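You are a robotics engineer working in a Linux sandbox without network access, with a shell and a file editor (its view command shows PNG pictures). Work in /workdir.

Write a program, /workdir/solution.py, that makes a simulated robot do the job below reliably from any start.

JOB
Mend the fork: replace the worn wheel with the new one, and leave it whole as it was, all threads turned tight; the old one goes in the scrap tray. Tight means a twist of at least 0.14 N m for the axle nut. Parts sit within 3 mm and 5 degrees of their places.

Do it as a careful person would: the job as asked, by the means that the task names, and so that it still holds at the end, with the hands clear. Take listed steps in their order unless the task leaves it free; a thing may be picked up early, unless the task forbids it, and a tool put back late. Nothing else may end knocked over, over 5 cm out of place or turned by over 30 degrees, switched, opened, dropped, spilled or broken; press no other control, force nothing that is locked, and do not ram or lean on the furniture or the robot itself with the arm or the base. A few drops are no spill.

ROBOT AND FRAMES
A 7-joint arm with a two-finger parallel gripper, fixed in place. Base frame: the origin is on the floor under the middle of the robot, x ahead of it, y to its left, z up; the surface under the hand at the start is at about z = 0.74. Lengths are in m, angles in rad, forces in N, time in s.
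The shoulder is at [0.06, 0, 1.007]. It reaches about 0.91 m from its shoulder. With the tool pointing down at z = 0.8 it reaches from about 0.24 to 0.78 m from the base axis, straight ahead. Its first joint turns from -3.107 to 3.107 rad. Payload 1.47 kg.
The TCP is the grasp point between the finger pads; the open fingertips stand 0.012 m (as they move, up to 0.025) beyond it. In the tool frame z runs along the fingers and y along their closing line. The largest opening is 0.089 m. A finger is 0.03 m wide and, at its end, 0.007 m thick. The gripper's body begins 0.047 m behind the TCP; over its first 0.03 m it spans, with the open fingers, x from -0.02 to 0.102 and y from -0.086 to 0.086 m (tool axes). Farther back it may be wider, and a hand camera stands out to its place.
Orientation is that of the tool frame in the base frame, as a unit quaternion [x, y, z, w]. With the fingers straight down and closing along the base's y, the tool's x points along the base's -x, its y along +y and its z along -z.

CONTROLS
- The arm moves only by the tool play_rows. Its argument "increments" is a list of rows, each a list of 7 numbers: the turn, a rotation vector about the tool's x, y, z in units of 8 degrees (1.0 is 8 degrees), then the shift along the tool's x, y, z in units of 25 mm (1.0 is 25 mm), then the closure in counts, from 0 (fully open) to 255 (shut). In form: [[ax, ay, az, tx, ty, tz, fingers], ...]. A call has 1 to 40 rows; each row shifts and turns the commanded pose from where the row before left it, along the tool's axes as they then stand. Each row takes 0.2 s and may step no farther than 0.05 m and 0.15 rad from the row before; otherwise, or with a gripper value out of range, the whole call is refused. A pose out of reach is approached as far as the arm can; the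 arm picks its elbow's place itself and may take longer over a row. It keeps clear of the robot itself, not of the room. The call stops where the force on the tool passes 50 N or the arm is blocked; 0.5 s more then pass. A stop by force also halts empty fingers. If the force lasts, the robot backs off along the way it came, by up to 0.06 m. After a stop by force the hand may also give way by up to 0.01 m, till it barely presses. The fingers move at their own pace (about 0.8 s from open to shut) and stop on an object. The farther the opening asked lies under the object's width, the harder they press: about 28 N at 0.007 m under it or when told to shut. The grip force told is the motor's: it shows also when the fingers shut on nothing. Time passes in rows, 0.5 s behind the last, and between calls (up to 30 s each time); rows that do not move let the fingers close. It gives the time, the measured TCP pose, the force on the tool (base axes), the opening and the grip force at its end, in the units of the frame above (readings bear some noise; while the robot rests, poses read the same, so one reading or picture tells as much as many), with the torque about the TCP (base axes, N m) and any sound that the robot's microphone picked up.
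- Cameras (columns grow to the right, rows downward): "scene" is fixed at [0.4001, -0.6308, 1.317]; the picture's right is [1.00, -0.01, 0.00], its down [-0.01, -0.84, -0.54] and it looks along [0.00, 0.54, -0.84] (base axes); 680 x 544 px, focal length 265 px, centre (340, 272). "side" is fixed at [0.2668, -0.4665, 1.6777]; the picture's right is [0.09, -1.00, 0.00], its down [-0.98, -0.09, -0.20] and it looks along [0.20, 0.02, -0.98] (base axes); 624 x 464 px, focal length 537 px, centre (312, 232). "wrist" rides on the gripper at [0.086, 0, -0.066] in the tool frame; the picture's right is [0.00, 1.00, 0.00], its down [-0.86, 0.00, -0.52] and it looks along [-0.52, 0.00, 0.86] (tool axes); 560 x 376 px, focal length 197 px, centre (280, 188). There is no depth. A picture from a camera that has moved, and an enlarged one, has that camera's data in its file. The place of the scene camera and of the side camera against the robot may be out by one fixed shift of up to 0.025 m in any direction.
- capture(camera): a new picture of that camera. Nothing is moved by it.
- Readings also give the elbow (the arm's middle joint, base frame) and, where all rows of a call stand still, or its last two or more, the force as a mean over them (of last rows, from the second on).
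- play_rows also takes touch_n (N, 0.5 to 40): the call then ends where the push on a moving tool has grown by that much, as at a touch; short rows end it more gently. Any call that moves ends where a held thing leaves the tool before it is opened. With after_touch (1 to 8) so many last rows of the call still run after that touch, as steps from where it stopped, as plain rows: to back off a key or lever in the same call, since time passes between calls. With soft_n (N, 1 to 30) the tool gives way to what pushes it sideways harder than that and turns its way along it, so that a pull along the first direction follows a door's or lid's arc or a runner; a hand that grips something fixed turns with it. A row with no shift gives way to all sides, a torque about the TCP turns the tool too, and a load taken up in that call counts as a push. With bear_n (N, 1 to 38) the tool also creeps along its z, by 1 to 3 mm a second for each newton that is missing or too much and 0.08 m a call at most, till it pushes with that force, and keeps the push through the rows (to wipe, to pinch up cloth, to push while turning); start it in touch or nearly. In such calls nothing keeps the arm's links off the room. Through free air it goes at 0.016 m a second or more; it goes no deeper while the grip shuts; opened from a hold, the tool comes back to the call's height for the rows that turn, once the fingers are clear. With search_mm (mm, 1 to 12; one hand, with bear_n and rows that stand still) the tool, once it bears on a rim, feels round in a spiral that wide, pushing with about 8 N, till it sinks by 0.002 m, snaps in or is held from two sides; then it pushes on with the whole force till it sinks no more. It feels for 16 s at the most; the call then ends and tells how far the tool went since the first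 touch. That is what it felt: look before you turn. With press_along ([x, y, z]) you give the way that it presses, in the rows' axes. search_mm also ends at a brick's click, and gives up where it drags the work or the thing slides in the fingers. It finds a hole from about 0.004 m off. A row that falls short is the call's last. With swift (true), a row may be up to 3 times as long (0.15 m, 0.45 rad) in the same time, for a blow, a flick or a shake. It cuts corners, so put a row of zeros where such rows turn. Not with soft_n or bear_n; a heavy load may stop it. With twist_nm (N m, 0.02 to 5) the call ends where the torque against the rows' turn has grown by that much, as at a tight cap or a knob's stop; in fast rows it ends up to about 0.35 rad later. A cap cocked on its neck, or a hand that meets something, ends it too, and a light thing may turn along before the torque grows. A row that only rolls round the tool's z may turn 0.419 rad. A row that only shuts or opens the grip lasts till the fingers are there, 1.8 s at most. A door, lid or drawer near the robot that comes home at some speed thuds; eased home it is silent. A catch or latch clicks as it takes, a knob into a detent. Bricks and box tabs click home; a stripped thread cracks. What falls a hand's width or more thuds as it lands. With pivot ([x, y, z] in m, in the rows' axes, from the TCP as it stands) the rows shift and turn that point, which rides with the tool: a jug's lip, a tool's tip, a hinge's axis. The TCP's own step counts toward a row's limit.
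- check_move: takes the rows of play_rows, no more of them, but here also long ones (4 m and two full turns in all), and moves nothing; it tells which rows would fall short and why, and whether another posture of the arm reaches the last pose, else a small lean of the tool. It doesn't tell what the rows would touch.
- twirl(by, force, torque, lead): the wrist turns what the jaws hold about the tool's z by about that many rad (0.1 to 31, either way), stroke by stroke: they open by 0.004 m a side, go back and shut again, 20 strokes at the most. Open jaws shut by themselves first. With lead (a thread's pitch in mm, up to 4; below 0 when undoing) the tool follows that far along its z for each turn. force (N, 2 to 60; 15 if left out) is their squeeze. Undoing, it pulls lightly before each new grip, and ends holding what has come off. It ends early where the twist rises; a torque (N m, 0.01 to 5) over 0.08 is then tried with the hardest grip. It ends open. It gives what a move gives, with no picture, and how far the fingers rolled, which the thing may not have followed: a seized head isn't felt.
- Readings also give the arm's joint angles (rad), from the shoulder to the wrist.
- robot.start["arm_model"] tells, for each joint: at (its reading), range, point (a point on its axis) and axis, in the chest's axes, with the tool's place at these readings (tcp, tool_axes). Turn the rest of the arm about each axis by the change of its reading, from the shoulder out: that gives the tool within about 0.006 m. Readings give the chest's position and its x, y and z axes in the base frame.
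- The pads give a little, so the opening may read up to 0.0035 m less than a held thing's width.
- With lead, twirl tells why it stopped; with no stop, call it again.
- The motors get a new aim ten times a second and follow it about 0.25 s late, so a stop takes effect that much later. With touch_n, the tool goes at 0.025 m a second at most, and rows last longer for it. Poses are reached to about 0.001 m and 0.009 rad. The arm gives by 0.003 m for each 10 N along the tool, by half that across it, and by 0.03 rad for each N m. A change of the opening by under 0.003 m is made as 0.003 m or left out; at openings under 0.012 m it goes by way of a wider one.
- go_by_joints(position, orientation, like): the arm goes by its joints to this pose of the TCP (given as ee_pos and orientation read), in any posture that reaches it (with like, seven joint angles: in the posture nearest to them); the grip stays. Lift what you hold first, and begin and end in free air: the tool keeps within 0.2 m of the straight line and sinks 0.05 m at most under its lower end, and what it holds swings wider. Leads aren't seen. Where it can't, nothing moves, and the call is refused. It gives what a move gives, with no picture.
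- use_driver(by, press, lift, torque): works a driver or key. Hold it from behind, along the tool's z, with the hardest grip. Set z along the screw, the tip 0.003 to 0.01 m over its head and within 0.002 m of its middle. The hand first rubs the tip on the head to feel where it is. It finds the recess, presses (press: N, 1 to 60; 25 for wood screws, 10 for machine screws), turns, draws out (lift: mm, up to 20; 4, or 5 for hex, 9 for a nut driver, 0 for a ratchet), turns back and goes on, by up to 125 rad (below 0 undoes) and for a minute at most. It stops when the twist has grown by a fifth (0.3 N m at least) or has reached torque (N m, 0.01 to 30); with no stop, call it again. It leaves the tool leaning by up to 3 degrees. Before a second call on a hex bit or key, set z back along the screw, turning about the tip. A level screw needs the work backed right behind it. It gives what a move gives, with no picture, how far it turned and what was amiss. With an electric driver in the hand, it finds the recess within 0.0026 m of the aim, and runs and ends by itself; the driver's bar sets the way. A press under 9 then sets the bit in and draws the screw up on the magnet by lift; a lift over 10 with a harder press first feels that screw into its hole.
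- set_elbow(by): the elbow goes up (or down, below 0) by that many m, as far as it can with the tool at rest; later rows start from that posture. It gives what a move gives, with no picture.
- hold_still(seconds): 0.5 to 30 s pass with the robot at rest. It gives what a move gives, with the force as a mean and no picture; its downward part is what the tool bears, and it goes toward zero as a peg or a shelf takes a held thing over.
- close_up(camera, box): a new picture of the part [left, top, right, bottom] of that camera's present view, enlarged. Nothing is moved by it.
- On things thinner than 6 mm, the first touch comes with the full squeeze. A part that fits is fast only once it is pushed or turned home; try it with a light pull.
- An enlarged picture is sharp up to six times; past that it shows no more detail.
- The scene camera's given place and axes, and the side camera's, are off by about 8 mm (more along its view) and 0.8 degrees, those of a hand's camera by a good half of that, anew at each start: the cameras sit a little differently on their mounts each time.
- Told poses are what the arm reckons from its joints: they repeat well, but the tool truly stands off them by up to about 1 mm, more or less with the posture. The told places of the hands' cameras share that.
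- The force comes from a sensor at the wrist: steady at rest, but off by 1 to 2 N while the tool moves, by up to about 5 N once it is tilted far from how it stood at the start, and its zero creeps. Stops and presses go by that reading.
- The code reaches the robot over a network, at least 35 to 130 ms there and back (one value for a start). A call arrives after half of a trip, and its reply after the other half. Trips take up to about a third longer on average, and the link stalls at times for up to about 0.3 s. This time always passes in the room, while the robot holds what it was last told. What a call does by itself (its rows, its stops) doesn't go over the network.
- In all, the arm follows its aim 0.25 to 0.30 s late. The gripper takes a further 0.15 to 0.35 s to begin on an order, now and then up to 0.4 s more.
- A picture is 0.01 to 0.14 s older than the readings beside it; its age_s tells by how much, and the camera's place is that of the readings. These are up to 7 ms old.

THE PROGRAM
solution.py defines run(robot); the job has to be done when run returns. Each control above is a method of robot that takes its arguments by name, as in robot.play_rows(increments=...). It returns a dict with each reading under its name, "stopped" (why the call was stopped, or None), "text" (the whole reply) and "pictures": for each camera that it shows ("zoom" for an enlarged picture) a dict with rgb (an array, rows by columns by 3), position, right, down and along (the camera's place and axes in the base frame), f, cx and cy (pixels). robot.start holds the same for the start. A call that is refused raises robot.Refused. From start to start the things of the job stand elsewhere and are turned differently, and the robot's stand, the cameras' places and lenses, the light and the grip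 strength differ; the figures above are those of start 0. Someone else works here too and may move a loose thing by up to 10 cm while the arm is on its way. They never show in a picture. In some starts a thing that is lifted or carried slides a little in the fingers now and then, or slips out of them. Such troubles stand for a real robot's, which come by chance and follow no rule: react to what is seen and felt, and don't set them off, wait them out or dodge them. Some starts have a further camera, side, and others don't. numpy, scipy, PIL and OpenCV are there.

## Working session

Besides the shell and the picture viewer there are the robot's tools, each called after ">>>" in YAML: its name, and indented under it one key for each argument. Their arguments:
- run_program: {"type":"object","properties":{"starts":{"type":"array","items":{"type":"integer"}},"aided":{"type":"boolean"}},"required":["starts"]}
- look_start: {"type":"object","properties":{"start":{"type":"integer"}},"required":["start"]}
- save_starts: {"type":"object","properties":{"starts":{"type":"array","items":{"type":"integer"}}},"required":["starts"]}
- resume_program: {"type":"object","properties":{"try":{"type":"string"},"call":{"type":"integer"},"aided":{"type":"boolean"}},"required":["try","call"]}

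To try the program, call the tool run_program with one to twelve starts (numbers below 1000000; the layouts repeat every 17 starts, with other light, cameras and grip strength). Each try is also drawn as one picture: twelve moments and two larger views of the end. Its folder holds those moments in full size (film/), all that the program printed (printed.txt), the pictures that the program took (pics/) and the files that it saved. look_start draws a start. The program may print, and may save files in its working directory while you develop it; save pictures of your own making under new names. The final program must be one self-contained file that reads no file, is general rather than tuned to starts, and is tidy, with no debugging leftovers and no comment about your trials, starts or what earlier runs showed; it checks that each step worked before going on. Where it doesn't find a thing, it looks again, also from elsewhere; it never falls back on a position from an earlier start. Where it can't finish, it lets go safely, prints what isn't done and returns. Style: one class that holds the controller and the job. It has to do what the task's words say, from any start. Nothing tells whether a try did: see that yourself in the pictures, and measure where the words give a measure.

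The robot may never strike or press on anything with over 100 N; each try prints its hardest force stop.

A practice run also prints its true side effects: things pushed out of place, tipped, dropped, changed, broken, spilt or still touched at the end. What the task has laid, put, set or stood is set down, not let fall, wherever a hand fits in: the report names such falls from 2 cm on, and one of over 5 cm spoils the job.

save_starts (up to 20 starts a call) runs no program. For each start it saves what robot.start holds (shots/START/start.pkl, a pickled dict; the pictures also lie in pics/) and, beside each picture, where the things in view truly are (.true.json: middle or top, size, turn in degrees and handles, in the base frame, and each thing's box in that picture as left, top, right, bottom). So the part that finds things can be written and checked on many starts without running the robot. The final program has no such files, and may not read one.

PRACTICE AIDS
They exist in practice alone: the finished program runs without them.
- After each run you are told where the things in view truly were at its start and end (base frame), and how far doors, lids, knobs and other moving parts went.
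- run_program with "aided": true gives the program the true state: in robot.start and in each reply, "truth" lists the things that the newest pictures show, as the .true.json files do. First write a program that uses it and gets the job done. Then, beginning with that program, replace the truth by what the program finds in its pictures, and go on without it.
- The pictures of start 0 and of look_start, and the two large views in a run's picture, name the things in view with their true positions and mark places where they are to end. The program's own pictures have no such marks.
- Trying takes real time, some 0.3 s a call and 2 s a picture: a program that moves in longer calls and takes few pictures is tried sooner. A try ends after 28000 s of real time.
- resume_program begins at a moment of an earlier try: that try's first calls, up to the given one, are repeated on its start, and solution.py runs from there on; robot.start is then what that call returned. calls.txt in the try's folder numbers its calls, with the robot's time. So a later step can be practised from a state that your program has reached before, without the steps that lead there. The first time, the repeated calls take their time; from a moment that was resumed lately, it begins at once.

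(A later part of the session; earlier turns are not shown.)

```bash
cd /workdir && sed -n 1,420p solution.py
```

```text
"""Replaces the worn wheel of a fork that stands in its holder.

Things are found by fitting models of their edges to pictures. The wrist camera is first calibrated on the
fork itself. Every part is measured before it is gripped and again in the fingers, and is lowered by touch.
Poses are 4 x 4 matrices in the base frame. The fork's frame has its origin on the table under the axle and
its x along the leg; a part's frame has its origin at the foot of its bore.
"""
from contextlib import suppress
from itertools import product
from types import SimpleNamespace

import cv2
import numpy as np
from scipy import ndimage
from scipy.spatial.transform import Rotation

UP = np.array([0.0, 0.0, 1.0])
TABLE = 0.74                # roughly; the true height is felt
OPEN = 0.0887               # the widest opening of the fingers
TIPS = 0.0248               # the shut fingertips stand this far beyond the TCP
DEEPEST, SHY = 0.008, 0.002  # the fingertips pass a grip's centre by at most, and a part's foot by at least this
ROLL_LIMIT = 2.7            # of the last joint, with a margin
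REACH, WRIST = 0.708, 0.247  # from the shoulder to the wrist, and from there to the TCP
GIVE = 0.00015              # of the arm across the tool, in m for each N
CARRY_HEIGHT = 0.135        # of the TCP over the table: a held part clears the fork
LOOKOUT_HEIGHT = 0.30       # the fingers clear all that stands on the table
AXLE_TOP = 0.0862
TRAY_FLOOR = 0.004
PITCH = 0.00125
LAST_TURN = 0.0065          # from this height over its seat on, the nut may be off its thread
TIGHT = 0.16                # N m, with a margin over what the job asks
GOOD_FIT, SURE_FIT = 0.55, 0.85     # the share of a model's edges that must be seen, and that ends a search
MAP_CELL, MAP_CELLS = 0.004, 220

# Colour cues, as weights on white-balanced red, green and blue. ANY takes a step in any colour.
RED = (1.0, -1.5, 0.5)
YELLOW = (-0.1, 1.1, -1.0)
BLUE = (-1.0, 0.0, 1.0)
LIGHT = (1 / 3, 1 / 3, 1 / 3)
DARK = (-1 / 3, -1 / 3, -1 / 3)
ANY = (0.0, 0.0, 0.0)


# ---------------------------------------------------------------- poses

def wrap(angle):
    return (angle + np.pi) % (2 * np.pi) - np.pi


def unit(vectors):
    return vectors / (np.linalg.norm(vectors, axis=-1, keepdims=True) + 1e-12)


def frame(position=(0, 0, 0), turn=(0, 0, 0)):
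    """A pose from a position and a rotation vector."""
    pose = np.eye(4)
    pose[:3, :3] = Rotation.from_rotvec(turn).as_matrix()
    pose[:3, 3] = position
    return pose


def pointing_down(position, yaw):
    return frame(position, yaw * UP) @ frame(turn=(np.pi, 0, 0))


def between(first, second):
    """The second pose in the frame of the first."""
    return np.linalg.inv(first) @ second


def nudged(pose, change):
    """The pose, shifted and turned along its own axes."""
    return pose @ frame(change[:3], change[3:])


def lifted(pose, height):
    return frame(height * UP) @ pose


def at_height(pose, z):
    return lifted(pose, z - pose[2, 3])


def apply(pose, points):
    return np.asarray(points) @ pose[:3, :3].T + pose[:3, 3]


def turn_of(pose):
    return Rotation.from_matrix(pose[:3, :3]).as_rotvec()


def yaw_of(pose):
    return np.arctan2(pose[1, 0], pose[0, 0])


def tilt_of(pose, up=1):
    """How far the pose's z leans from straight up, or with up = -1 from straight down."""
    return np.arccos(np.clip(up * pose[2, 2], -1, 1))


def angle(first, second):
    return np.linalg.norm(turn_of(between(first, second)))


def distance(first, second):
    return np.linalg.norm(first[:3, 3] - second[:3, 3])


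# ---------------------------------------------------------------- models

def arc(radius, centre=(0, 0), span=(0, 2 * np.pi), count=40):
    """Points on a circle, each with its outward normal."""
    angles = span[0] + (span[1] - span[0]) * (np.arange(count) + 0.5) / count
    normals = np.column_stack([np.cos(angles), np.sin(angles)])
    return np.hstack([centre + radius * normals, normals])


def line(start, end, count=24):
    """Points on a line that has the inside on its left, each with its outward normal."""
    normal = np.subtract(end, start)[::-1] * (1, -1)
    return np.array([[*point, *normal / np.linalg.norm(normal)] for point in np.linspace(start, end, count)])


def rectangle(x0, x1, half, corner):
    return np.vstack([line((x0 + corner, -half), (x1 - corner, -half)), line((x1, corner - half), (x1, half - corner)),
                      line((x1 - corner, half), (x0 + corner, half)), line((x0, half - corner), (x0, corner - half))])


def edge(curve, z, cue, face=1, wall=0.0, steepest=1.0):
    """A curve on a top (face 1) or bottom (face -1), inside which the colour cue is higher. Without a wall it is
    a mark that shows with its face; with one it is part of the outline, in views no steeper than this sine."""
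    zeros = np.zeros((len(curve), 1))
    return SimpleNamespace(points=np.hstack([curve[:, :2], zeros + z]), normals=np.hstack([curve[:, 2:], zeros]),
                           cue=cue, face=face, wall=wall, steepest=steepest)


def prism(curve, bottom, top, cue):
    return [edge(curve, z, cue, face, (top - bottom) / 2) for z, face in ((top, 1), (bottom, -1))]


def leg_edges(foot):
    outline = np.vstack([arc(0.0179, span=(np.pi / 2, 1.5 * np.pi), count=28), line((0, -0.0179), (0.0615, -0.0179)),
                         line((0.0621, -0.0173), (0.0621, 0.0173), 20), line((0.0615, 0.0179), (0, 0.0179))])
    holes = np.vstack([arc(0.0035, (0.0533, y), count=14) for y in (-0.01, 0.01)])
    return prism(outline, foot, foot + 0.01, RED) + [edge(holes, foot + 0.01, ANY), edge(holes, foot, ANY, -1)]


def wheel_edges(tyre_cue, core_cue):
    core, bore = arc(0.027, count=50), arc(0.00427, count=30)
    return prism(arc(0.03785, count=50), 0.0014, 0.0224, tyre_cue) + [
        edge(core, 0.0238, core_cue), edge(bore, 0.035, DARK), edge(arc(0.00964), 0.035, LIGHT),
        edge(core, 0.0, core_cue, -1), edge(bore, 0.0, DARK, -1), edge(arc(0.0205), 0.0345, ANY, 1, 0.001, 0.4)]


def turns(yaws, pitches=(0,), rolls=(0,)):
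    """Orientations to try in a search: so many yaws, with each of these pitches and rolls in degrees."""
    angles = product(np.arange(yaws) * 360 / yaws, pitches, rolls)
    return [frame(turn=turn) for turn in Rotation.from_euler('ZYX', list(angles), degrees=True).as_rotvec()]


def model(name, edges, **facts):
    """A thing's description. middle: the point it is searched by; ring: the radius round it at which colour passes
    the test; grid: the step of the search; flat, tipped, leaning: its orientations; blocks: the thing's bulk, as x
    from, x to, half width and top; pinches: the ways to grip it, the usual one first; seat: the height of its foot
    in the fork."""
    return SimpleNamespace(name=name, edges=edges, points=np.vstack([each.points for each in edges]), **facts)


def pinch(centre, width, closing=(0, 0, 0), lean=np.inf):
    """A way to grip a part: closing turns the closing line from its y; lean limits the fingers' angle to its axis."""
    return SimpleNamespace(centre=centre, width=width, closing=closing, lean=lean)


def tinted(cue):
    return lambda rgb: rgb @ cue > 0.25 * (rgb.max(axis=-1) + 0.1)


BY_FACES, BY_ENDS = (np.pi / 2, 0, 0), (0, 0, np.pi / 2)
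ROUND = dict(round=True, flat=turns(1), tipped=turns(1, (180,)) + turns(24, (90,)),
             leaning=turns(18, (22, 45, 67, 113, 135, 158)))
WHEEL = dict(ROUND, middle=(0, 0, 0.012), grid=0.004, blocks=[(-0.038, 0.038, 0.038, 0.035)], seat=0.031,
             pinches=[pinch((0, 0, 0.012), 0.0756), pinch((0, 0, 0.0175), 0.035, BY_FACES),
                      pinch((0, 0, 0.0345), 0.0456, lean=0.1)])

NUT = model('axle nut', prism(arc(0.01275, count=61), 0.0028, 0.013, YELLOW) + [
    edge(arc(0.00434, count=30), 0.013, ANY), edge(arc(0.0046, count=30), 0.0, ANY, -1),
    edge(arc(0.0078, count=30), 0.0, ANY, -1), edge(arc(0.0078, count=30), 0.0, YELLOW, -1, 0.001, 0.25)],
    middle=(0, 0, 0.00775), ring=0.0085, test=tinted(YELLOW), grid=0.0015, blocks=[(-0.013, 0.013, 0.013, 0.013)],
    pinches=[pinch((0, 0, 0.00775), 0.0257), pinch((0, 0, 0.0065), 0.013, BY_FACES)], seat=0.077, **ROUND)
LEG = model('fork leg', leg_edges(0.0) + [
    edge(arc(0.00453, count=20), 0.01, ANY), edge(arc(0.00453, count=20), 0.0, ANY, -1)],
    middle=(0.022, 0, 0.005), ring=0.008, test=tinted(RED), grid=0.003, round=False, flat=turns(48),
    tipped=turns(48, rolls=(90,)), leaning=turns(24, (-40, -20, 0, 20, 40), (-60, -30, 0, 30, 60, 90)),
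    blocks=[(-0.018, 0.062, 0.018, 0.01)], seat=0.067,
    pinches=[pinch((0.024, 0, 0.005), 0.036), pinch((0.024, 0, 0.005), 0.01, BY_FACES),
             pinch((0.022, 0, 0.005), 0.08, BY_ENDS), pinch((0.046, 0, 0.005), 0.036), pinch((0.004, 0, 0.005), 0.036)])
NEW = model('new wheel', wheel_edges(BLUE, np.negative(BLUE)), ring=0.03, test=tinted(BLUE), **WHEEL)
OLD = model('worn wheel', wheel_edges(ANY, DARK), ring=0.022, test=lambda rgb: rgb.max(axis=-1) < 0.55, **WHEEL)
TRAY = model('scrap tray', prism(rectangle(-0.0565, 0.0565, 0.0673, 0.014), 0.0, 0.0275, YELLOW),
             middle=(0, 0, 0.02), ring=0.048, test=tinted(YELLOW), grid=0.005, round=False, flat=turns(72)[:36],
             blocks=[(-0.0575, 0.0575, 0.0675, 0.028)])
FORK = model('fork', prism(rectangle(-0.049, 0.0992, 0.0555, 0.002), 0.0, 0.0074, DARK) + leg_edges(LEG.seat) + [
    edge(arc(0.01275, count=61), NUT.seat + 0.013, YELLOW), edge(arc(0.00434, count=30), NUT.seat + 0.013, ANY)],
    middle=(0.038, 0, 0.077), ring=0.008, test=tinted(RED), grid=0.003, round=False, flat=turns(72),
    blocks=[(-0.049, 0.099, 0.056, 0.008), (-0.018, 0.062, 0.018, 0.031), (-0.005, 0.005, 0.005, AXLE_TOP),
            (0.044, 0.096, 0.024, 0.075), (0.066, 0.075, 0.034, 0.083)])


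def corners(block):
    x0, x1, half, top = block
    return np.array(list(product((x0, x1), (-half, half), (0, top))))


def middle_of(thing, pose):
    return apply(pose, thing.middle)


def lowest(thing, pose):
    return apply(pose, thing.points)[:, 2].min()


def turned_over(part, pose):
    return pose @ frame(part.middle, (np.pi, 0, 0)) @ frame(np.negative(part.middle))


def gap_to(thing, pose, points):
    """How far these points stay from a thing's bulk. Heights are known well, so room over it counts fivefold."""
    points, gaps = apply(np.linalg.inv(pose), points), []
    for x0, x1, half, top in thing.blocks:
        corner = half * thing.round
        outside = np.abs(points[:, :2] - ((x0 + x1) / 2, 0)) - ((x1 - x0) / 2, half) + corner
        beside = np.linalg.norm(np.maximum(outside, 0), axis=1) + np.minimum(outside.max(axis=1), 0) - corner
        beside = np.maximum(beside, -beside - 0.008) if thing is TRAY else beside       # the tray is only walls
        gaps.append(np.maximum(beside, 5 * (points[:, 2] - top)).min())
    return min(gaps)


def showing(thing, eye):
    """The edge points that show from an eye in the thing's frame, as rows of place, outward way and cue."""
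    rows = []
    for each in thing.edges:
        points, rays = each.points, unit(eye - each.points)
        slope, facing = rays[:, 2], np.sum(rays * each.normals, axis=1)
        ways = each.normals * np.abs(slope)[:, None] - np.outer(np.sign(slope) * facing, UP)
        if not each.wall:
            shown = each.face * slope > 0.25
        else:
            shown = ((each.face * slope > 0) != (facing > 0)) & (np.abs(slope) <= each.steepest)
            for k in np.flatnonzero((facing * np.roll(facing, 1) < 0) & (np.abs(slope) < 0.6)):     # the wall's ends
                way = np.array([-rays[k, 1], rays[k, 0], 0])
                way *= np.sign(way @ (each.normals[k] + each.normals[k - 1]))
                rows += [[[*(points[k] - each.face * down * UP), *way, *each.cue]]
                         for down in np.arange(0.0015, each.wall, 0.0015)]
        rows.append(np.hstack([points, ways, np.tile(each.cue, (len(points), 1))])[shown])
    rows = np.vstack(rows)
    rows[:, 3:6] = unit(rows[:, 3:6])
    return rows


# ---------------------------------------------------------------- the hand

# Points under the gripper's body, and the leans of the tool that keep it and the camera higher than the fingertips.
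BODY = np.array(list(product(np.linspace(-0.02, 0.11, 12), np.linspace(-0.086, 0.086, 15), [-0.047])))
LEANS = np.array([frame(turn=np.radians((x, y, 0))) for x, y in product(range(-40, 41), range(-22, 67))])
LEANS = LEANS[np.max(LEANS[:, 2, :3] @ BODY.T, axis=1) < TIPS * LEANS[:, 2, 2]]


def tips_at(gap):
    """How far the fingertips stand beyond the TCP."""
    return 0.0254 - 2.75 * (gap - 0.02) ** 2


def opening_for(width):
    return min(OPEN, width + 0.021)


def hand_points(width):
    """Points, in the tool frame, under the gripper's body and on fingers that open round a thing this wide."""
    half, tips = opening_for(width) / 2, tips_at(width)
    sections = ((width / 2, tips), (half + 0.007, tips), (half + 0.014, 0.0), (half + 0.03, -0.025))
    fingers = [(x, side * y, z) for x, side, (y, z) in product((-0.015, 0, 0.015), (-1, 1), sections)]
    return np.vstack([fingers, BODY])


def usual_grasp(part, pose, yaw):
    """The tool's pose, at this yaw, for holding a level part in the usual way."""
    grip = part.pinches[0]
    depth = min(DEEPEST, grip.centre[2] - SHY)
    return pointing_down(apply(pose, grip.centre) + (tips_at(grip.width) - depth) * UP, yaw)


def grasps(part, pose):
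    """Each way to grip a part from above, as the tool's pose and the pinch; the fingertips stay over its foot."""
    spins = np.arctan2(pose[2, 1], pose[2, 0]) + np.arange(12) * np.pi / 12 if part.round else [0.0]
    ways = Rotation.from_euler('YZ', list(product(np.arange(32) * np.pi / 16, (0, np.pi)))).as_rotvec()
    for grip, spin in product(part.pinches, spins):
        centre = pose @ frame(grip.centre, spin * UP) @ frame(turn=grip.closing)
        for tool in (centre @ frame(turn=way) for way in ways):
            drop = np.abs(tool[2, :2]) @ (0.015, opening_for(grip.width) / 2)
            depth = min(DEEPEST, tool[2, 3] - drop - SHY - lowest(part, pose))
            if tilt_of(tool, -1) < 0.45 and depth > -0.001 and tilt_of(between(pose, tool), -1) < grip.lean:
                yield tool @ frame((0, 0, depth - tips_at(grip.width))), grip


def levelling(in_hand):
    """The lean of a tool that points down which brings the held part most nearly upright."""
    tilts = np.arccos(np.clip(-LEANS[:, 2] @ in_hand[:, 2], -1, 1))
    return LEANS[np.argmin(tilts + 0.2 * np.abs(LEANS[:, 2, 1]))]


# ---------------------------------------------------------------- pictures

def white_of(picture):
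    """The colour of the bright, nearly grey surfaces that fill much of a wide picture."""
    pixels = picture['rgb'][::4, ::4].reshape(-1, 3) + 1.0
    pixels = pixels[pixels.sum(axis=1) >= np.median(pixels.sum(axis=1))]
    tint = np.ptp(pixels, axis=1) / pixels.max(axis=1)
    return np.median(pixels[tint <= np.quantile(tint, 0.7)], axis=0)


def make_view(picture, white, correction=np.eye(4)):
    told = np.eye(4)
    told[:3] = np.column_stack([picture[key] for key in ('right', 'down', 'along', 'position')])
    image = cv2.GaussianBlur((picture['rgb'] / white).astype(np.float32), (0, 0), 0.7)
    return SimpleNamespace(image=image, told=told, pose=told @ correction, f=picture['f'],
                           centre=np.array([picture['cx'], picture['cy']]) - 0.5)


def project(view, points):
    local = (points - view.pose[:3, 3]) @ view.pose[:3, :3]
    return view.centre + view.f * local[..., :2] / np.maximum(local[..., 2:], 1e-3)


def colours(view, points):
    """The colours that show at a grid of points; NaN outside the picture."""
    return cv2.remap(view.image, project(view, points).astype(np.float32), None, cv2.INTER_LINEAR,
                     borderMode=cv2.BORDER_CONSTANT, borderValue=(np.nan,) * 3)


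def contrast(cues, inner, outer):
    """How much each edge's cue falls from the inner colours to the outer ones (edges by samples by 3)."""
    step = inner - outer
    signed = np.einsum('nkc,nc->nk', step, cues)
    return np.where(cues.any(axis=1)[:, None], signed, np.linalg.norm(step, axis=2) / 1.7)


def ring_of(thing):
    return edge(arc(thing.ring, count=12), 0, ANY).points


def has_colour(thing, view, rings):
    """For each ring of points, whether enough of it shows in the thing's colour."""
    return thing.test(colours(view, rings)).mean(axis=1) > 0.3


def seek(thing, view, around, radius, orientations):
    """Likely poses, each with a score, of a thing that lies near a point and at its height."""
    steps = np.arange(-radius, radius, thing.grid)
    places = np.stack(np.meshgrid(steps, steps, [0.0]), axis=-1).reshape(-1, 3)
    places = around + thing.middle[2] * UP + places[np.linalg.norm(places, axis=1) <= radius]
    places = np.concatenate([some[has_colour(thing, view, some[:, None] + ring_of(thing))]
                             for some in np.array_split(places, len(places) // 30000 + 1)])
    eye, tiles, found = view.pose[:3, 3], np.round((places[:, :2] - around[:2]) / 0.1) @ (1, 1000), []
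    for tile, turn in product(np.unique(tiles), orientations):
        pose = turn @ frame(np.negative(thing.middle))
        rays = places[tiles == tile] - eye
        middles = eye + rays * (around[2] - lowest(thing, pose) - eye[2]) / rays[:, 2:]
        rows = showing(thing, apply(np.linalg.inv(pose), eye - middles.mean(axis=0)))[::3]
        inner, outer = (colours(view, apply(pose, rows[:, :3] + side * thing.grid * rows[:, 3:6])[:, None] + middles)
                        for side in (-1, 1))
        step = contrast(rows[:, 6:], inner, outer) / (np.maximum(inner, outer).max(axis=2) + 0.1)
        scores = np.clip(np.nan_to_num(step) / 0.3, -0.5, 1).mean(axis=0)
        found.append((scores.max(), frame(middles[np.argmax(scores)]) @ pose))
    return found


def likeliest(thing, found, view, places, each=1):
    """The best of the poses that a search found: some unlike ones for each of the best places in the picture."""
    groups, axes = [], [2] if thing.round else [0, 2]
    for score, pose in sorted(found, key=lambda result: -result[0])[:400]:
        offset = middle_of(thing, pose) - view.pose[:3, 3]
        group = next((poses for ray, poses in groups if np.linalg.norm(np.cross(offset, ray)) < 0.03), [])
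        alike = any(distance(pose, other) < 0.02 and np.abs(pose - other)[:3, axes].max() < 0.45 for other in group)
        if score > 0.25 and len(group) < each and not alike:
            if not group:
                groups.append((unit(offset), group))
            group.append(pose)
    return [poses for _, poses in groups[:places]]


def match(thing, pose, view, reach):
    """Looks across each edge, within reach, for the step in colour that belongs to it."""
    rows, in_camera = showing(thing, between(pose, view.pose)[:3, 3]), between(view.pose, pose)
    points, ways = rows[:, :3], rows[:, 3:6]
    pixel = np.linalg.norm(apply(in_camera, thing.middle)) / view.f
    span = np.clip(reach / pixel, 2, 80)
    offsets = np.arange(-np.ceil(span) - 2, np.ceil(span) + 2.1, 0.5)
    profile = colours(view, apply(pose, points[:, None] + pixel * offsets[:, None] * ways[:, None]))
    inside = np.isfinite(profile).all(axis=(1, 2))
    profile, offsets = np.nan_to_num(profile), offsets[3:-3]
    steps = contrast(rows[:, 6:], profile[:, :-4], profile[:, 4:]) / (profile.max(axis=2).mean(axis=1)[:, None] + 0.1)
    peaks = (steps[:, 1:-1] > steps[:, :-2]) & (steps[:, 1:-1] >= steps[:, 2:])
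    best = np.argmax(peaks * steps[:, 1:-1] * np.exp(-(offsets / span) ** 2), axis=1)
    before, peak, after = (steps[np.arange(len(rows)), best + k] for k in range(3))
    shift = offsets[best] + 0.25 * np.clip((after - before) / (2 * peak - before - after + 1e-9), -1, 1)
    rays, ways = unit(apply(in_camera, points + pixel * shift[:, None] * ways)), ways @ in_camera[:3, :3].T
    return SimpleNamespace(points=points, planes=ways - rays * np.sum(rays * ways, axis=1, keepdims=True), pixel=pixel,
                           weights=np.clip((peak - 0.04) / 0.08, 0, 1) * inside * peaks.any(axis=1))


def misses(found, pose, view):
    """How far the edges lie from the planes of sight through the steps that were found for them."""
    return np.sum(apply(between(view.pose, pose), found.points) * found.planes, axis=1)


def settle(errors_of, weights, start, spread, tolerance):
    """Robust least squares; spread tells how far each unknown may plausibly lie from zero."""
    values, spread = np.array(start, float), np.array(spread)
    for _ in range(4):
        errors = errors_of(values)
```

```bash
cd /workdir && sed -n 420,830p solution.py
```

```text
        errors = errors_of(values)
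        slopes = np.column_stack([(errors_of(values + step) - errors) / 1e-3 for step in np.diag(spread) * 1e-3])
        trust = weights / (1 + (errors / tolerance) ** 2) ** 2 / (3 * tolerance) ** 2
        normal = slopes.T @ (slopes * trust[:, None]) + np.eye(len(values))
        values -= spread * np.linalg.solve(normal, slopes.T @ (trust * errors) + values / spread)
    return values


def fit(thing, pose, view, depth=0.004, tilt=0.04):
    """Refines a thing's pose on its edges. quality is the share of them that agree, evidence their lead in number."""
    spread = (max(0.005, depth), max(0.005, depth), depth, tilt, tilt, 1e-5 if thing.round else max(0.08, tilt))
    change = np.zeros(6)
    for reach in (max(0.004, 2 * thing.grid), 0.004, 0.0025, 0.0015, 0.001, 0.0007):
        found = match(thing, nudged(pose, change), view, reach)
        change = settle(lambda values: misses(found, nudged(pose, values), view), found.weights, change, spread,
                        max(0.4 * reach, 0.8 * found.pixel))
    pose = nudged(pose, change)
    agreeing = found.weights * (np.abs(misses(found, pose, view)) < max(0.0005, 0.2 * thing.grid, found.pixel))
    return SimpleNamespace(pose=pose, quality=agreeing.mean(), evidence=np.sum(agreeing - 0.4))


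def best_fit(thing, guesses, view, enough=1.0, **freedom):
    """The best of the fits from several guesses, or the first that is good enough."""
    best = SimpleNamespace(pose=None, quality=0.0, evidence=-np.inf)
    for guess in guesses:
        best = max(best, fit(thing, guess, view, **freedom), key=lambda result: result.evidence)
        if best.quality >= enough:
            break
    return best


def either_way_up(part, pose, view):
    """The better of the fits of a round part at this pose and turned over."""
    return best_fit(part, [pose, turned_over(part, pose)], view, depth=0.01, tilt=0.2)


def calibrate(views, poses):
    """The camera's correction and the fork's pose that agree with the fork as fitted in each view."""
    found = [match(FORK, pose, view, 0.0008) for view, pose in zip(views, poses)]
    middle = frame(np.mean([pose[:3, 3] for pose in poses], axis=0), yaw_of(poses[-1]) * UP)

    def errors_of(values):
        for view in views:
            view.pose = nudged(view.told, values[:6])
        return np.concatenate([misses(f, nudged(middle, values[6:]), view) for f, view in zip(found, views)])

    weights, values = np.concatenate([f.weights for f in found]), np.zeros(12)
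    spread = [0.008] * 3 + [0.012] * 3 + [0.01] * 3 + [1e-5, 1e-5, 0.05]
    for tolerance in (0.02, 0.004, 0.001, 0.0004):
        values = settle(errors_of, weights, values, spread, tolerance)
    agreement = np.average(np.abs(errors_of(values)) < 0.0007, weights=weights)
    return frame(values[:3], values[3:6]), nudged(middle, values[6:]), agreement


def map_table(view, fork, known):
    """For a grid in the fork's frame, the distance to the nearest clutter or table edge; negative beyond it."""
    light = cv2.GaussianBlur(view.image.mean(axis=2), (0, 0), 0.7)
    slope = np.hypot(*np.gradient(np.log(light + 0.02)))
    tint = np.ptp(view.image, axis=2) / (view.image.max(axis=2) + 0.1)
    clutter = ((slope > 0.028) | (tint > 0.2) | (light < 0.35)).astype(np.uint8)
    for thing, pose in known:
        for x0, x1, half, top in thing.blocks:
            outline = project(view, apply(pose, corners((x0 - 0.01, x1 + 0.01, half + 0.01, top))))
            cv2.fillConvexPoly(clutter, cv2.convexHull(outline.astype(np.int32)), 0)
    labels = ndimage.label(clutter)[0]
    clutter[np.bincount(labels.ravel())[labels] < 20] = 0
    steps = (np.arange(MAP_CELLS) - MAP_CELLS // 2) * MAP_CELL
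    grid = apply(fork, np.stack(np.meshgrid(steps, steps, [0.0], indexing='ij'), axis=-1)[:, :, 0])
    bare = cv2.remap(clutter, project(view, grid).astype(np.float32), None, cv2.INTER_NEAREST, borderValue=1) == 0
    labels = ndimage.label(ndimage.distance_transform_edt(bare) > 6)[0]       # no leaking through narrow gaps
    bare &= ndimage.distance_transform_edt(labels != labels[MAP_CELLS // 2, MAP_CELLS // 2]) <= 9
    return (ndimage.distance_transform_edt(bare) - ndimage.distance_transform_edt(~bare)) * MAP_CELL


# ---------------------------------------------------------------- the robot

class ForkRepair:
    """The controller and the job. InterruptedError marks a mishap that calls for another try at the same
    part, RuntimeError one that ends the job."""

    def __init__(self, robot):
        self.robot = robot
        self.reading = robot.start
        self.aim = self.tool
        self.closure = 0
        self.shoulder = np.add(robot.start['chest position'], robot.start['arm_model']['point'][1])
        picture = robot.start['pictures']['wrist']
        self.white = white_of(picture)
        self.lens = make_view(picture, self.white)
        self.camera_on_tool = between(self.tool, self.lens.told)
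        self.correction = np.eye(4)
        self.table = TABLE
        self.fork = None
        self.room = None
        self.where = {}         # the last known pose of each loose thing, by name
        self.taken_spots = []   # places on the table where something unseen was in the way
        self.fallen = None      # the part that may lie any way up
        self.strays = []        # fallen parts that are still to be fetched
        self.held = None
        self.in_hand = None     # the held part's pose in the tool frame
        self.width = None       # of the fingers on it

    # ------------------------------------------------------------ moving

    @property
    def tool(self):
        return frame(self.reading['ee_pos'], Rotation.from_quat(self.reading['orientation']).as_rotvec())

    @property
    def working_yaw(self):
        """The hand's yaw at the fork: the fingers close across the leg, the camera is on the open side."""
        return yaw_of(self.fork) + np.pi

    def bearing(self, pose):
        return np.arctan2(pose[1, 3] - self.shoulder[1], pose[0, 3] - self.shoulder[0])

    def roll(self, pose):
        """How far the last joint is turned from the middle of its range at this pose."""
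        return wrap(yaw_of(pose) - self.bearing(pose))

    def over_table(self, bearing, radius, height, roll):
        x, y = self.shoulder[:2] + radius * np.array([np.cos(bearing), np.sin(bearing)])
        return pointing_down((x, y, self.table + height), bearing + roll)

    def within_reach(self, pose):
        """The pose, leaning outward about the TCP as far as the arm needs to get there."""
        wrist = apply(pose, (0, 0, -WRIST)) - self.shoulder
        excess = np.hypot(*wrist[:2]) - np.sqrt(REACH ** 2 - wrist[2] ** 2)
        leaning = frame(turn=np.arcsin(np.clip(excess / WRIST, 0, 0.6)) * unit(np.cross(wrist, UP))) @ pose
        leaning[:3, 3] = pose[:3, 3]
        return leaning

    def command(self, control, **arguments):
        self.reading = getattr(self.robot, control)(**arguments)
        if self.held and self.reading['finger_gap'] < self.width - 0.004:
            self.fallen, self.held, self.aim = self.held, None, self.tool
            self.where[self.fallen.name] = self.tool @ self.in_hand
            raise InterruptedError(f'the {self.fallen.name} slipped out of the fingers')
        return self.reading['stopped']

    def rows_to(self, goal, step):
        """Rows along a straight line, turning the way round that keeps the last joint in its range."""
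        start, wound = self.aim, -self.reading['joint angles'][6]
        spin = self.roll(goal) - wound - wrap(self.roll(start) - wound) + wrap(self.bearing(goal) - self.bearing(start))
        if abs(wrap(spin)) < 0.2:
            spin = wrap(spin)
        lean = turn_of(between(frame(turn=spin * UP) @ start, goal))
        count = int(max(1, np.ceil(distance(start, goal) / step), np.ceil((abs(spin) + np.linalg.norm(lean)) / 0.14)))
        rows, last = [], start
        for share in np.arange(1, count + 1) / count:
            pose = frame(turn=share * spin * UP) @ start @ frame(turn=share * lean)
            pose[:3, 3] = (1 - share) * start[:3, 3] + share * goal[:3, 3]
            change, last = between(last, pose), pose
            rows.append([*(turn_of(change) / np.radians(8)).tolist(), *(change[:3, 3] / 0.025).tolist(), self.closure])
        return rows

    def move(self, pose, step=0.03, **guard):
        """Goes straight to a pose; tells whether it got there without being stopped."""
        goal = self.within_reach(pose)
        for _ in range(2):
            start, rows = self.aim[:3, 3], self.rows_to(goal, step)
            for first in range(0, len(rows), 40):
                stopped = self.command('play_rows', increments=rows[first:first + 40], **guard)
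                if stopped:
                    self.aim = self.tool
                    if 'as much as was asked' in stopped:       # a touch leaves the aim on its line
                        way = (goal[:3, 3] - start) / (np.linalg.norm(goal[:3, 3] - start) + 1e-9)
                        self.aim[:3, :3] = goal[:3, :3]
                        self.aim[:3, 3] = start + way * ((self.aim[:3, 3] - start) @ way)
                    return False
            error = between(goal, self.tool)
            if np.linalg.norm(error[:3, 3]) < 0.002 and np.linalg.norm(turn_of(error)) < 0.02:
                self.aim = goal @ frame(0.3 * error[:3, 3], 0.3 * turn_of(error))
                return True
            self.aim = self.tool
        return distance(goal, self.tool) < 0.004

    def rise(self, height=CARRY_HEIGHT):
        if self.aim[2, 3] < self.table + height - 0.002:
            self.move(at_height(self.aim, self.table + height), step=0.02)

    def straighten_over(self, pose, height):
        if tilt_of(pose, -1) > 0.6:
            self.move(pointing_down((*pose[:2, 3], height), yaw_of(pose)))

    def unwind(self):
        """Brings the arm back to its plain posture, elbow up, if it has wound far away from that."""
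        joints, bearing = self.reading['joint angles'], self.bearing(self.tool)
        if max(abs(wrap(joints[0] - bearing)), abs(joints[2]), abs(joints[4])) > 1.3:
            self.rise(LOOKOUT_HEIGHT + 0.05)
            pose = self.over_table(bearing, 0.48, LOOKOUT_HEIGHT + 0.05, 0.0)
            with suppress(self.robot.Refused):      # the arm can go on as it stands
                self.command('go_by_joints', position=pose[:3, 3].tolist(), like=[bearing, 0, 0, 1.6, 0, 1.5, 0],
                             orientation=Rotation.from_matrix(pose[:3, :3]).as_quat().tolist())
            self.aim = self.tool

    def travel(self, pose):
        """Goes to a pose at or over the carrying height: up, across with no strong lean, and down."""
        height = max(pose[2, 3], self.aim[2, 3], self.table + CARRY_HEIGHT)
        self.rise(height - self.table)
        self.straighten_over(self.aim, height)
        if not self.held:
            self.unwind()
        self.straighten_over(pose, height)
        guard = dict(touch_n=8) if self.behind_fork(pose) or self.behind_fork(self.aim) else {}
        if (self.move(at_height(pose, height), **guard) or not guard) and height > pose[2, 3] + 0.002:
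            self.move(pose, **guard)

    def set_fingers(self, gap):
        self.closure = int(np.clip(round(255 * (1 - gap / OPEN)), 0, 255))
        self.command('play_rows', increments=[[0, 0, 0, 0, 0, 0, self.closure]])

    def grips(self, width):
        """Whether the fingers press on a thing this wide, and on nothing along with it."""
        return -0.003 < self.reading['finger_gap'] - width < 0.0015 and self.reading['gripper_force'] > 8

    # ------------------------------------------------------------ looking

    def look(self):
        return make_view(self.robot.capture(camera='wrist')['pictures']['wrist'], self.white, self.correction)

    def zoom(self, thing, pose, margin=0.008):
        """An enlarged picture of the place where a thing is expected."""
        self.lens.pose = self.tool @ self.camera_on_tool @ self.correction
        points = apply(pose, thing.points)
        pixels = project(self.lens, np.vstack([points + margin * way for way in (*np.eye(3), *-np.eye(3))]))
        size = np.array(self.lens.image.shape[1::-1])
        half = size / 2 * np.clip(np.max(np.ptp(pixels, axis=0) / size) * 1.1, 1 / 6, 1)
        middle = np.clip((pixels.min(axis=0) + pixels.max(axis=0)) / 2, half, size - half)
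        reply = self.robot.close_up(camera='wrist', box=[int(edge) for edge in (*(middle - half), *(middle + half))])
        return make_view(reply['pictures']['zoom'], self.white, self.correction)

    def measure(self, thing, pose, least=GOOD_FIT, half_hidden=False):
        """The exact pose of a thing that is about at this pose, or None if it isn't there."""
        view = self.zoom(thing, pose)
        best = best_fit(thing, [lifted(pose, height) for height in (0, 0.004, -0.004)], view, enough=0.8)
        if thing is self.fallen and thing.round and not half_hidden:
            best = either_way_up(thing, best.pose, view)
        best = fit(thing, best.pose, view)
        return self.settled(thing, best.pose) if best.quality >= least else None

    def settled(self, thing, pose):
        """A measured pose without its noise: flat or on edge if it nearly is, and not under the table."""
        tilt = tilt_of(pose)
        error = tilt - np.pi / 2 * round(tilt / (np.pi / 2))
        if abs(error) < 0.05 + 0.15 * np.sin(tilt):
            middle = middle_of(thing, pose)
            pose = frame(middle, error * unit(np.cross(pose[:3, 2], UP))) @ frame(-middle) @ pose
        return lifted(pose, max(0.0, self.table - lowest(thing, pose)))

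    def measure_fork(self, rough, radius, least):
        """The fork's pose as the camera sees it now, and that view; the camera's height may be off."""
        view = self.zoom(FORK, rough, radius)
        around = apply(rough, (FORK.middle[0], 0, 0))
        searches = [seek(FORK, view, around + height * UP, 2 * radius, FORK.flat) for height in (0, -0.01, 0.01)]
        guesses = [poses[0] for found in searches for poses in likeliest(FORK, found, view, 1)]
        best = best_fit(FORK, guesses, view, depth=0.01, tilt=0.02)
        return (best.pose if best.quality >= least else None), view

    def slides(self, tips, depths):
        """Poses that the held part may have slid to: tipped about the closing line, and out along the fingers."""
        middle = middle_of(self.held, self.in_hand)
        return [self.tool @ frame(middle + (x, 0, z), (0, tip, 0)) @ frame(-middle) @ self.in_hand
                for tip, x, z in product(tips, (0, 0.005, -0.005), depths)]

    def measure_in_hand(self):
        """Updates the held part's pose in the fingers; tells whether it was seen."""
        view = self.zoom(self.held, self.tool @ self.in_hand)
        best = best_fit(self.held, self.slides((0, 0.15, -0.15), (0, 0.004, 0.008)), view, enough=0.7, tilt=0.08)
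        if best.quality < 0.65:
            far = best_fit(self.held, self.slides(np.linspace(-1.2, 1.2, 9), (0, 0.005, 0.01, 0.016)), view, tilt=0.15)
            best = far if far.quality >= 0.7 else best
        if best.quality >= GOOD_FIT:
            self.in_hand = between(self.tool, best.pose)
        return best.quality >= GOOD_FIT

    def lookouts(self, thing):
        """Poses to look from: over where the thing was, from several sides, then over the whole table."""
        places = [apply(self.fork, (x, -0.08, LOOKOUT_HEIGHT)) for x in (-0.08, 0.08, 0.2)]
        if thing.name in self.where:
            x, y, _ = middle_of(thing, self.where[thing.name])
            places = [(x, y, self.table + height) for height in (CARRY_HEIGHT + 0.005, 0.2)] + places
        for place in places:
            bearing = self.bearing(frame(place))
            first = np.clip(wrap(self.working_yaw - bearing), -ROLL_LIMIT, ROLL_LIMIT)
            for roll in (first, first - 2.1 * np.sign(first), -2.1 * np.sign(first)):
                yield pointing_down(place, bearing + roll)

    def may_be(self, thing, pose, view):
        """Rules out lookalikes: parts beyond this table, and the new wheel in place of the worn one."""
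        if thing is OLD and has_colour(NEW, view, apply(pose, NEW.middle + ring_of(NEW))[None])[0]:
            return False
        if thing is TRAY or thing.name not in self.where:
            return True
        return self.room_at(pose[None, :3, 3])[0] > (0.01 if self.behind_fork(pose) else -0.03)

    def has_room(self, thing, pose):
        """Rules out poses that reach into the table or, for round parts, into the fork."""
        points = apply(lifted(pose, 0.006), thing.points)
        return points[:, 2].min() > self.table and (not thing.round or gap_to(FORK, self.fork, points) > -0.006)

    def guesses_for(self, thing, view):
        """Groups of likely poses in a wide view: upright on the table, or for a fallen part also back in its seat
        or on the axle's tip, or any way up on or against the fork or the tray."""
        table = [(np.append(self.tool[:2, 3], self.table), 0.3)]
        searches = [(table, thing.flat, 2)]
        if thing is self.fallen:
            yield [self.seat(thing)]
            yield [lifted(self.fork, AXLE_TOP - 0.005) @ turn for turn in turns(1) + turns(8, (25,)) * thing.round]
            perches = [(apply(self.fork, (0.02, 0, height)), 0.12 - 0.4 * height)
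                       for height in (0.0, NEW.seat, LEG.seat) if height <= thing.seat]
            perches += [(self.where[TRAY.name][:3, 3], 0.11)] * (thing is OLD)
            anywhere = table + perches
            searches = [(anywhere, thing.flat, 3), (anywhere, thing.tipped, 6), (perches, thing.leaning, 8)]
        for spaces, orientations, each in searches:
            found = [result for around, radius in spaces for result in seek(thing, view, around, radius, orientations)]
            found = [(score, pose) for score, pose in found if self.may_be(thing, pose, view)]
            yield from likeliest(thing, found, view, 3, each)

    def spot(self, thing, view):
        """Looks closely at the likely places in a wide view; gives the thing's pose, or None."""
        best = SimpleNamespace(quality=0.0, evidence=-np.inf)
        for guesses in self.guesses_for(thing, view):
            close = self.zoom(thing, guesses[0], 0.015)
            fits = [fit(thing, guess, close, 0.01, 0.2 if thing is self.fallen else 0.02) for guess in guesses]
            if thing is self.fallen and thing.round:
                fits = [either_way_up(thing, each.pose, close) for each in fits if each.quality > 0.45]
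            fits = [each for each in fits if self.may_be(thing, each.pose, close) and self.has_room(thing, each.pose)]
            best = max([best] + fits, key=lambda result: result.evidence)
            if best.quality > SURE_FIT:
                break
        pose = self.measure(thing, best.pose) if best.quality >= GOOD_FIT else None
        if pose is None or not self.may_be(thing, pose, view):
            return None
        if self.behind_fork(pose) or thing is self.fallen and best.quality < SURE_FIT:
            return self.confirm(thing, pose)
        return pose

    def confirm(self, thing, pose):
        """Measures a thing again from a step aside, which tells it from a shadow or a drawing on the leaflet."""
        self.travel(frame(-0.06 * self.fork[:3, 1]) @ self.aim)
        again = self.measure(thing, pose)
        if again is not None and np.linalg.norm(middle_of(thing, again) - middle_of(thing, pose)) < 0.006:
            return again
        return None

    def locate(self, thing, skip=0):
        """Finds a loose thing, looking from one place after another; the first few may be skipped."""
        for lookout in list(self.lookouts(thing))[skip:]:
            self.travel(lookout)
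            known = thing.name in self.where and thing is not self.fallen
            pose = self.measure(thing, self.where[thing.name]) if known else None
            if pose is None:
                pose = self.spot(thing, self.look())
            if pose is not None:
                self.where[thing.name] = pose
                return pose
            if thing is not TRAY:
                self.fallen = thing
        raise RuntimeError(f'the {thing.name} was not found')

    # ------------------------------------------------------------ keeping clear

    def behind_fork(self, pose):
        """Whether a pose is on the fork's far side, where the leaflet stands up from the table."""
        return self.room is not None and between(self.fork, pose)[1, 3] > 0.07

    def room_at(self, points):
        cells = apply(np.linalg.inv(self.fork), points)[:, :2] / MAP_CELL + MAP_CELLS // 2
        return ndimage.map_coordinates(self.room, cells.T, order=1, mode='nearest')

    def clearance(self, points, part):
        """How far these points stay from the fork, the loose things but this part, clutter and the table's edge."""
        obstacles = [(thing, self.where[thing.name]) for thing in (NUT, LEG, NEW, OLD, TRAY)
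                     if thing.name in self.where and thing is not part]
        obstacles += [(FORK, self.fork)] + [(NEW, spot) for spot in self.taken_spots]
        heights = points[:, 2] - self.table
        return min(np.min(self.room_at(points) + 0.6 * heights), *(gap_to(*each, points) for each in obstacles))

    def comfort(self, tool, width, part):
        """How well the hand can take up this pose: above all room round it, then reach, then little turning."""
        reached = self.within_reach(tool)
        points = apply(reached, hand_points(width))
        if abs(self.roll(tool)) > ROLL_LIMIT or points[:, 2].min() < self.table - 0.002:
            return -np.inf
        room = self.clearance(points, part)
        return (min(room, 0.02) + 3 * min(room - 0.004, 0) - 0.05 * angle(tool, reached)
                - 0.002 * abs(wrap(yaw_of(tool) - self.working_yaw)))

    # ------------------------------------------------------------ handling parts

    def seat(self, part):
        return lifted(self.fork, part.seat)

    def choose_grasp(self, part, pose, failed):
        """The best grasp unlike those that failed: one that holds the part square, or can turn it upright."""
        usual = usual_grasp(part, pose, self.working_yaw), part.pinches[0]
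        if np.linalg.norm(between(self.fork, pose)[:2, 3]) < 0.003 and tilt_of(pose) < 0.1 and part.round:
            return usual

        def merit(grasp):
            tool, grip = grasp
            in_hand = between(tool, pose)
            awry = tilt_of(in_hand, -1) + 1.5 * tilt_of(levelling(in_hand) @ in_hand, -1)
            awry += 0.5 * (tilt_of(in_hand, -1) > 0.1) + (grip is not part.pinches[0])
            awry += 3 * sum(angle(tool, other) < 0.35 and distance(tool, other) < 0.012 for other in failed)
            return self.comfort(tool, grip.width, part) - 0.02 * awry

        return max(grasps(part, pose), key=merit, default=usual)

    def approach(self, part, pose, hold, width):
```

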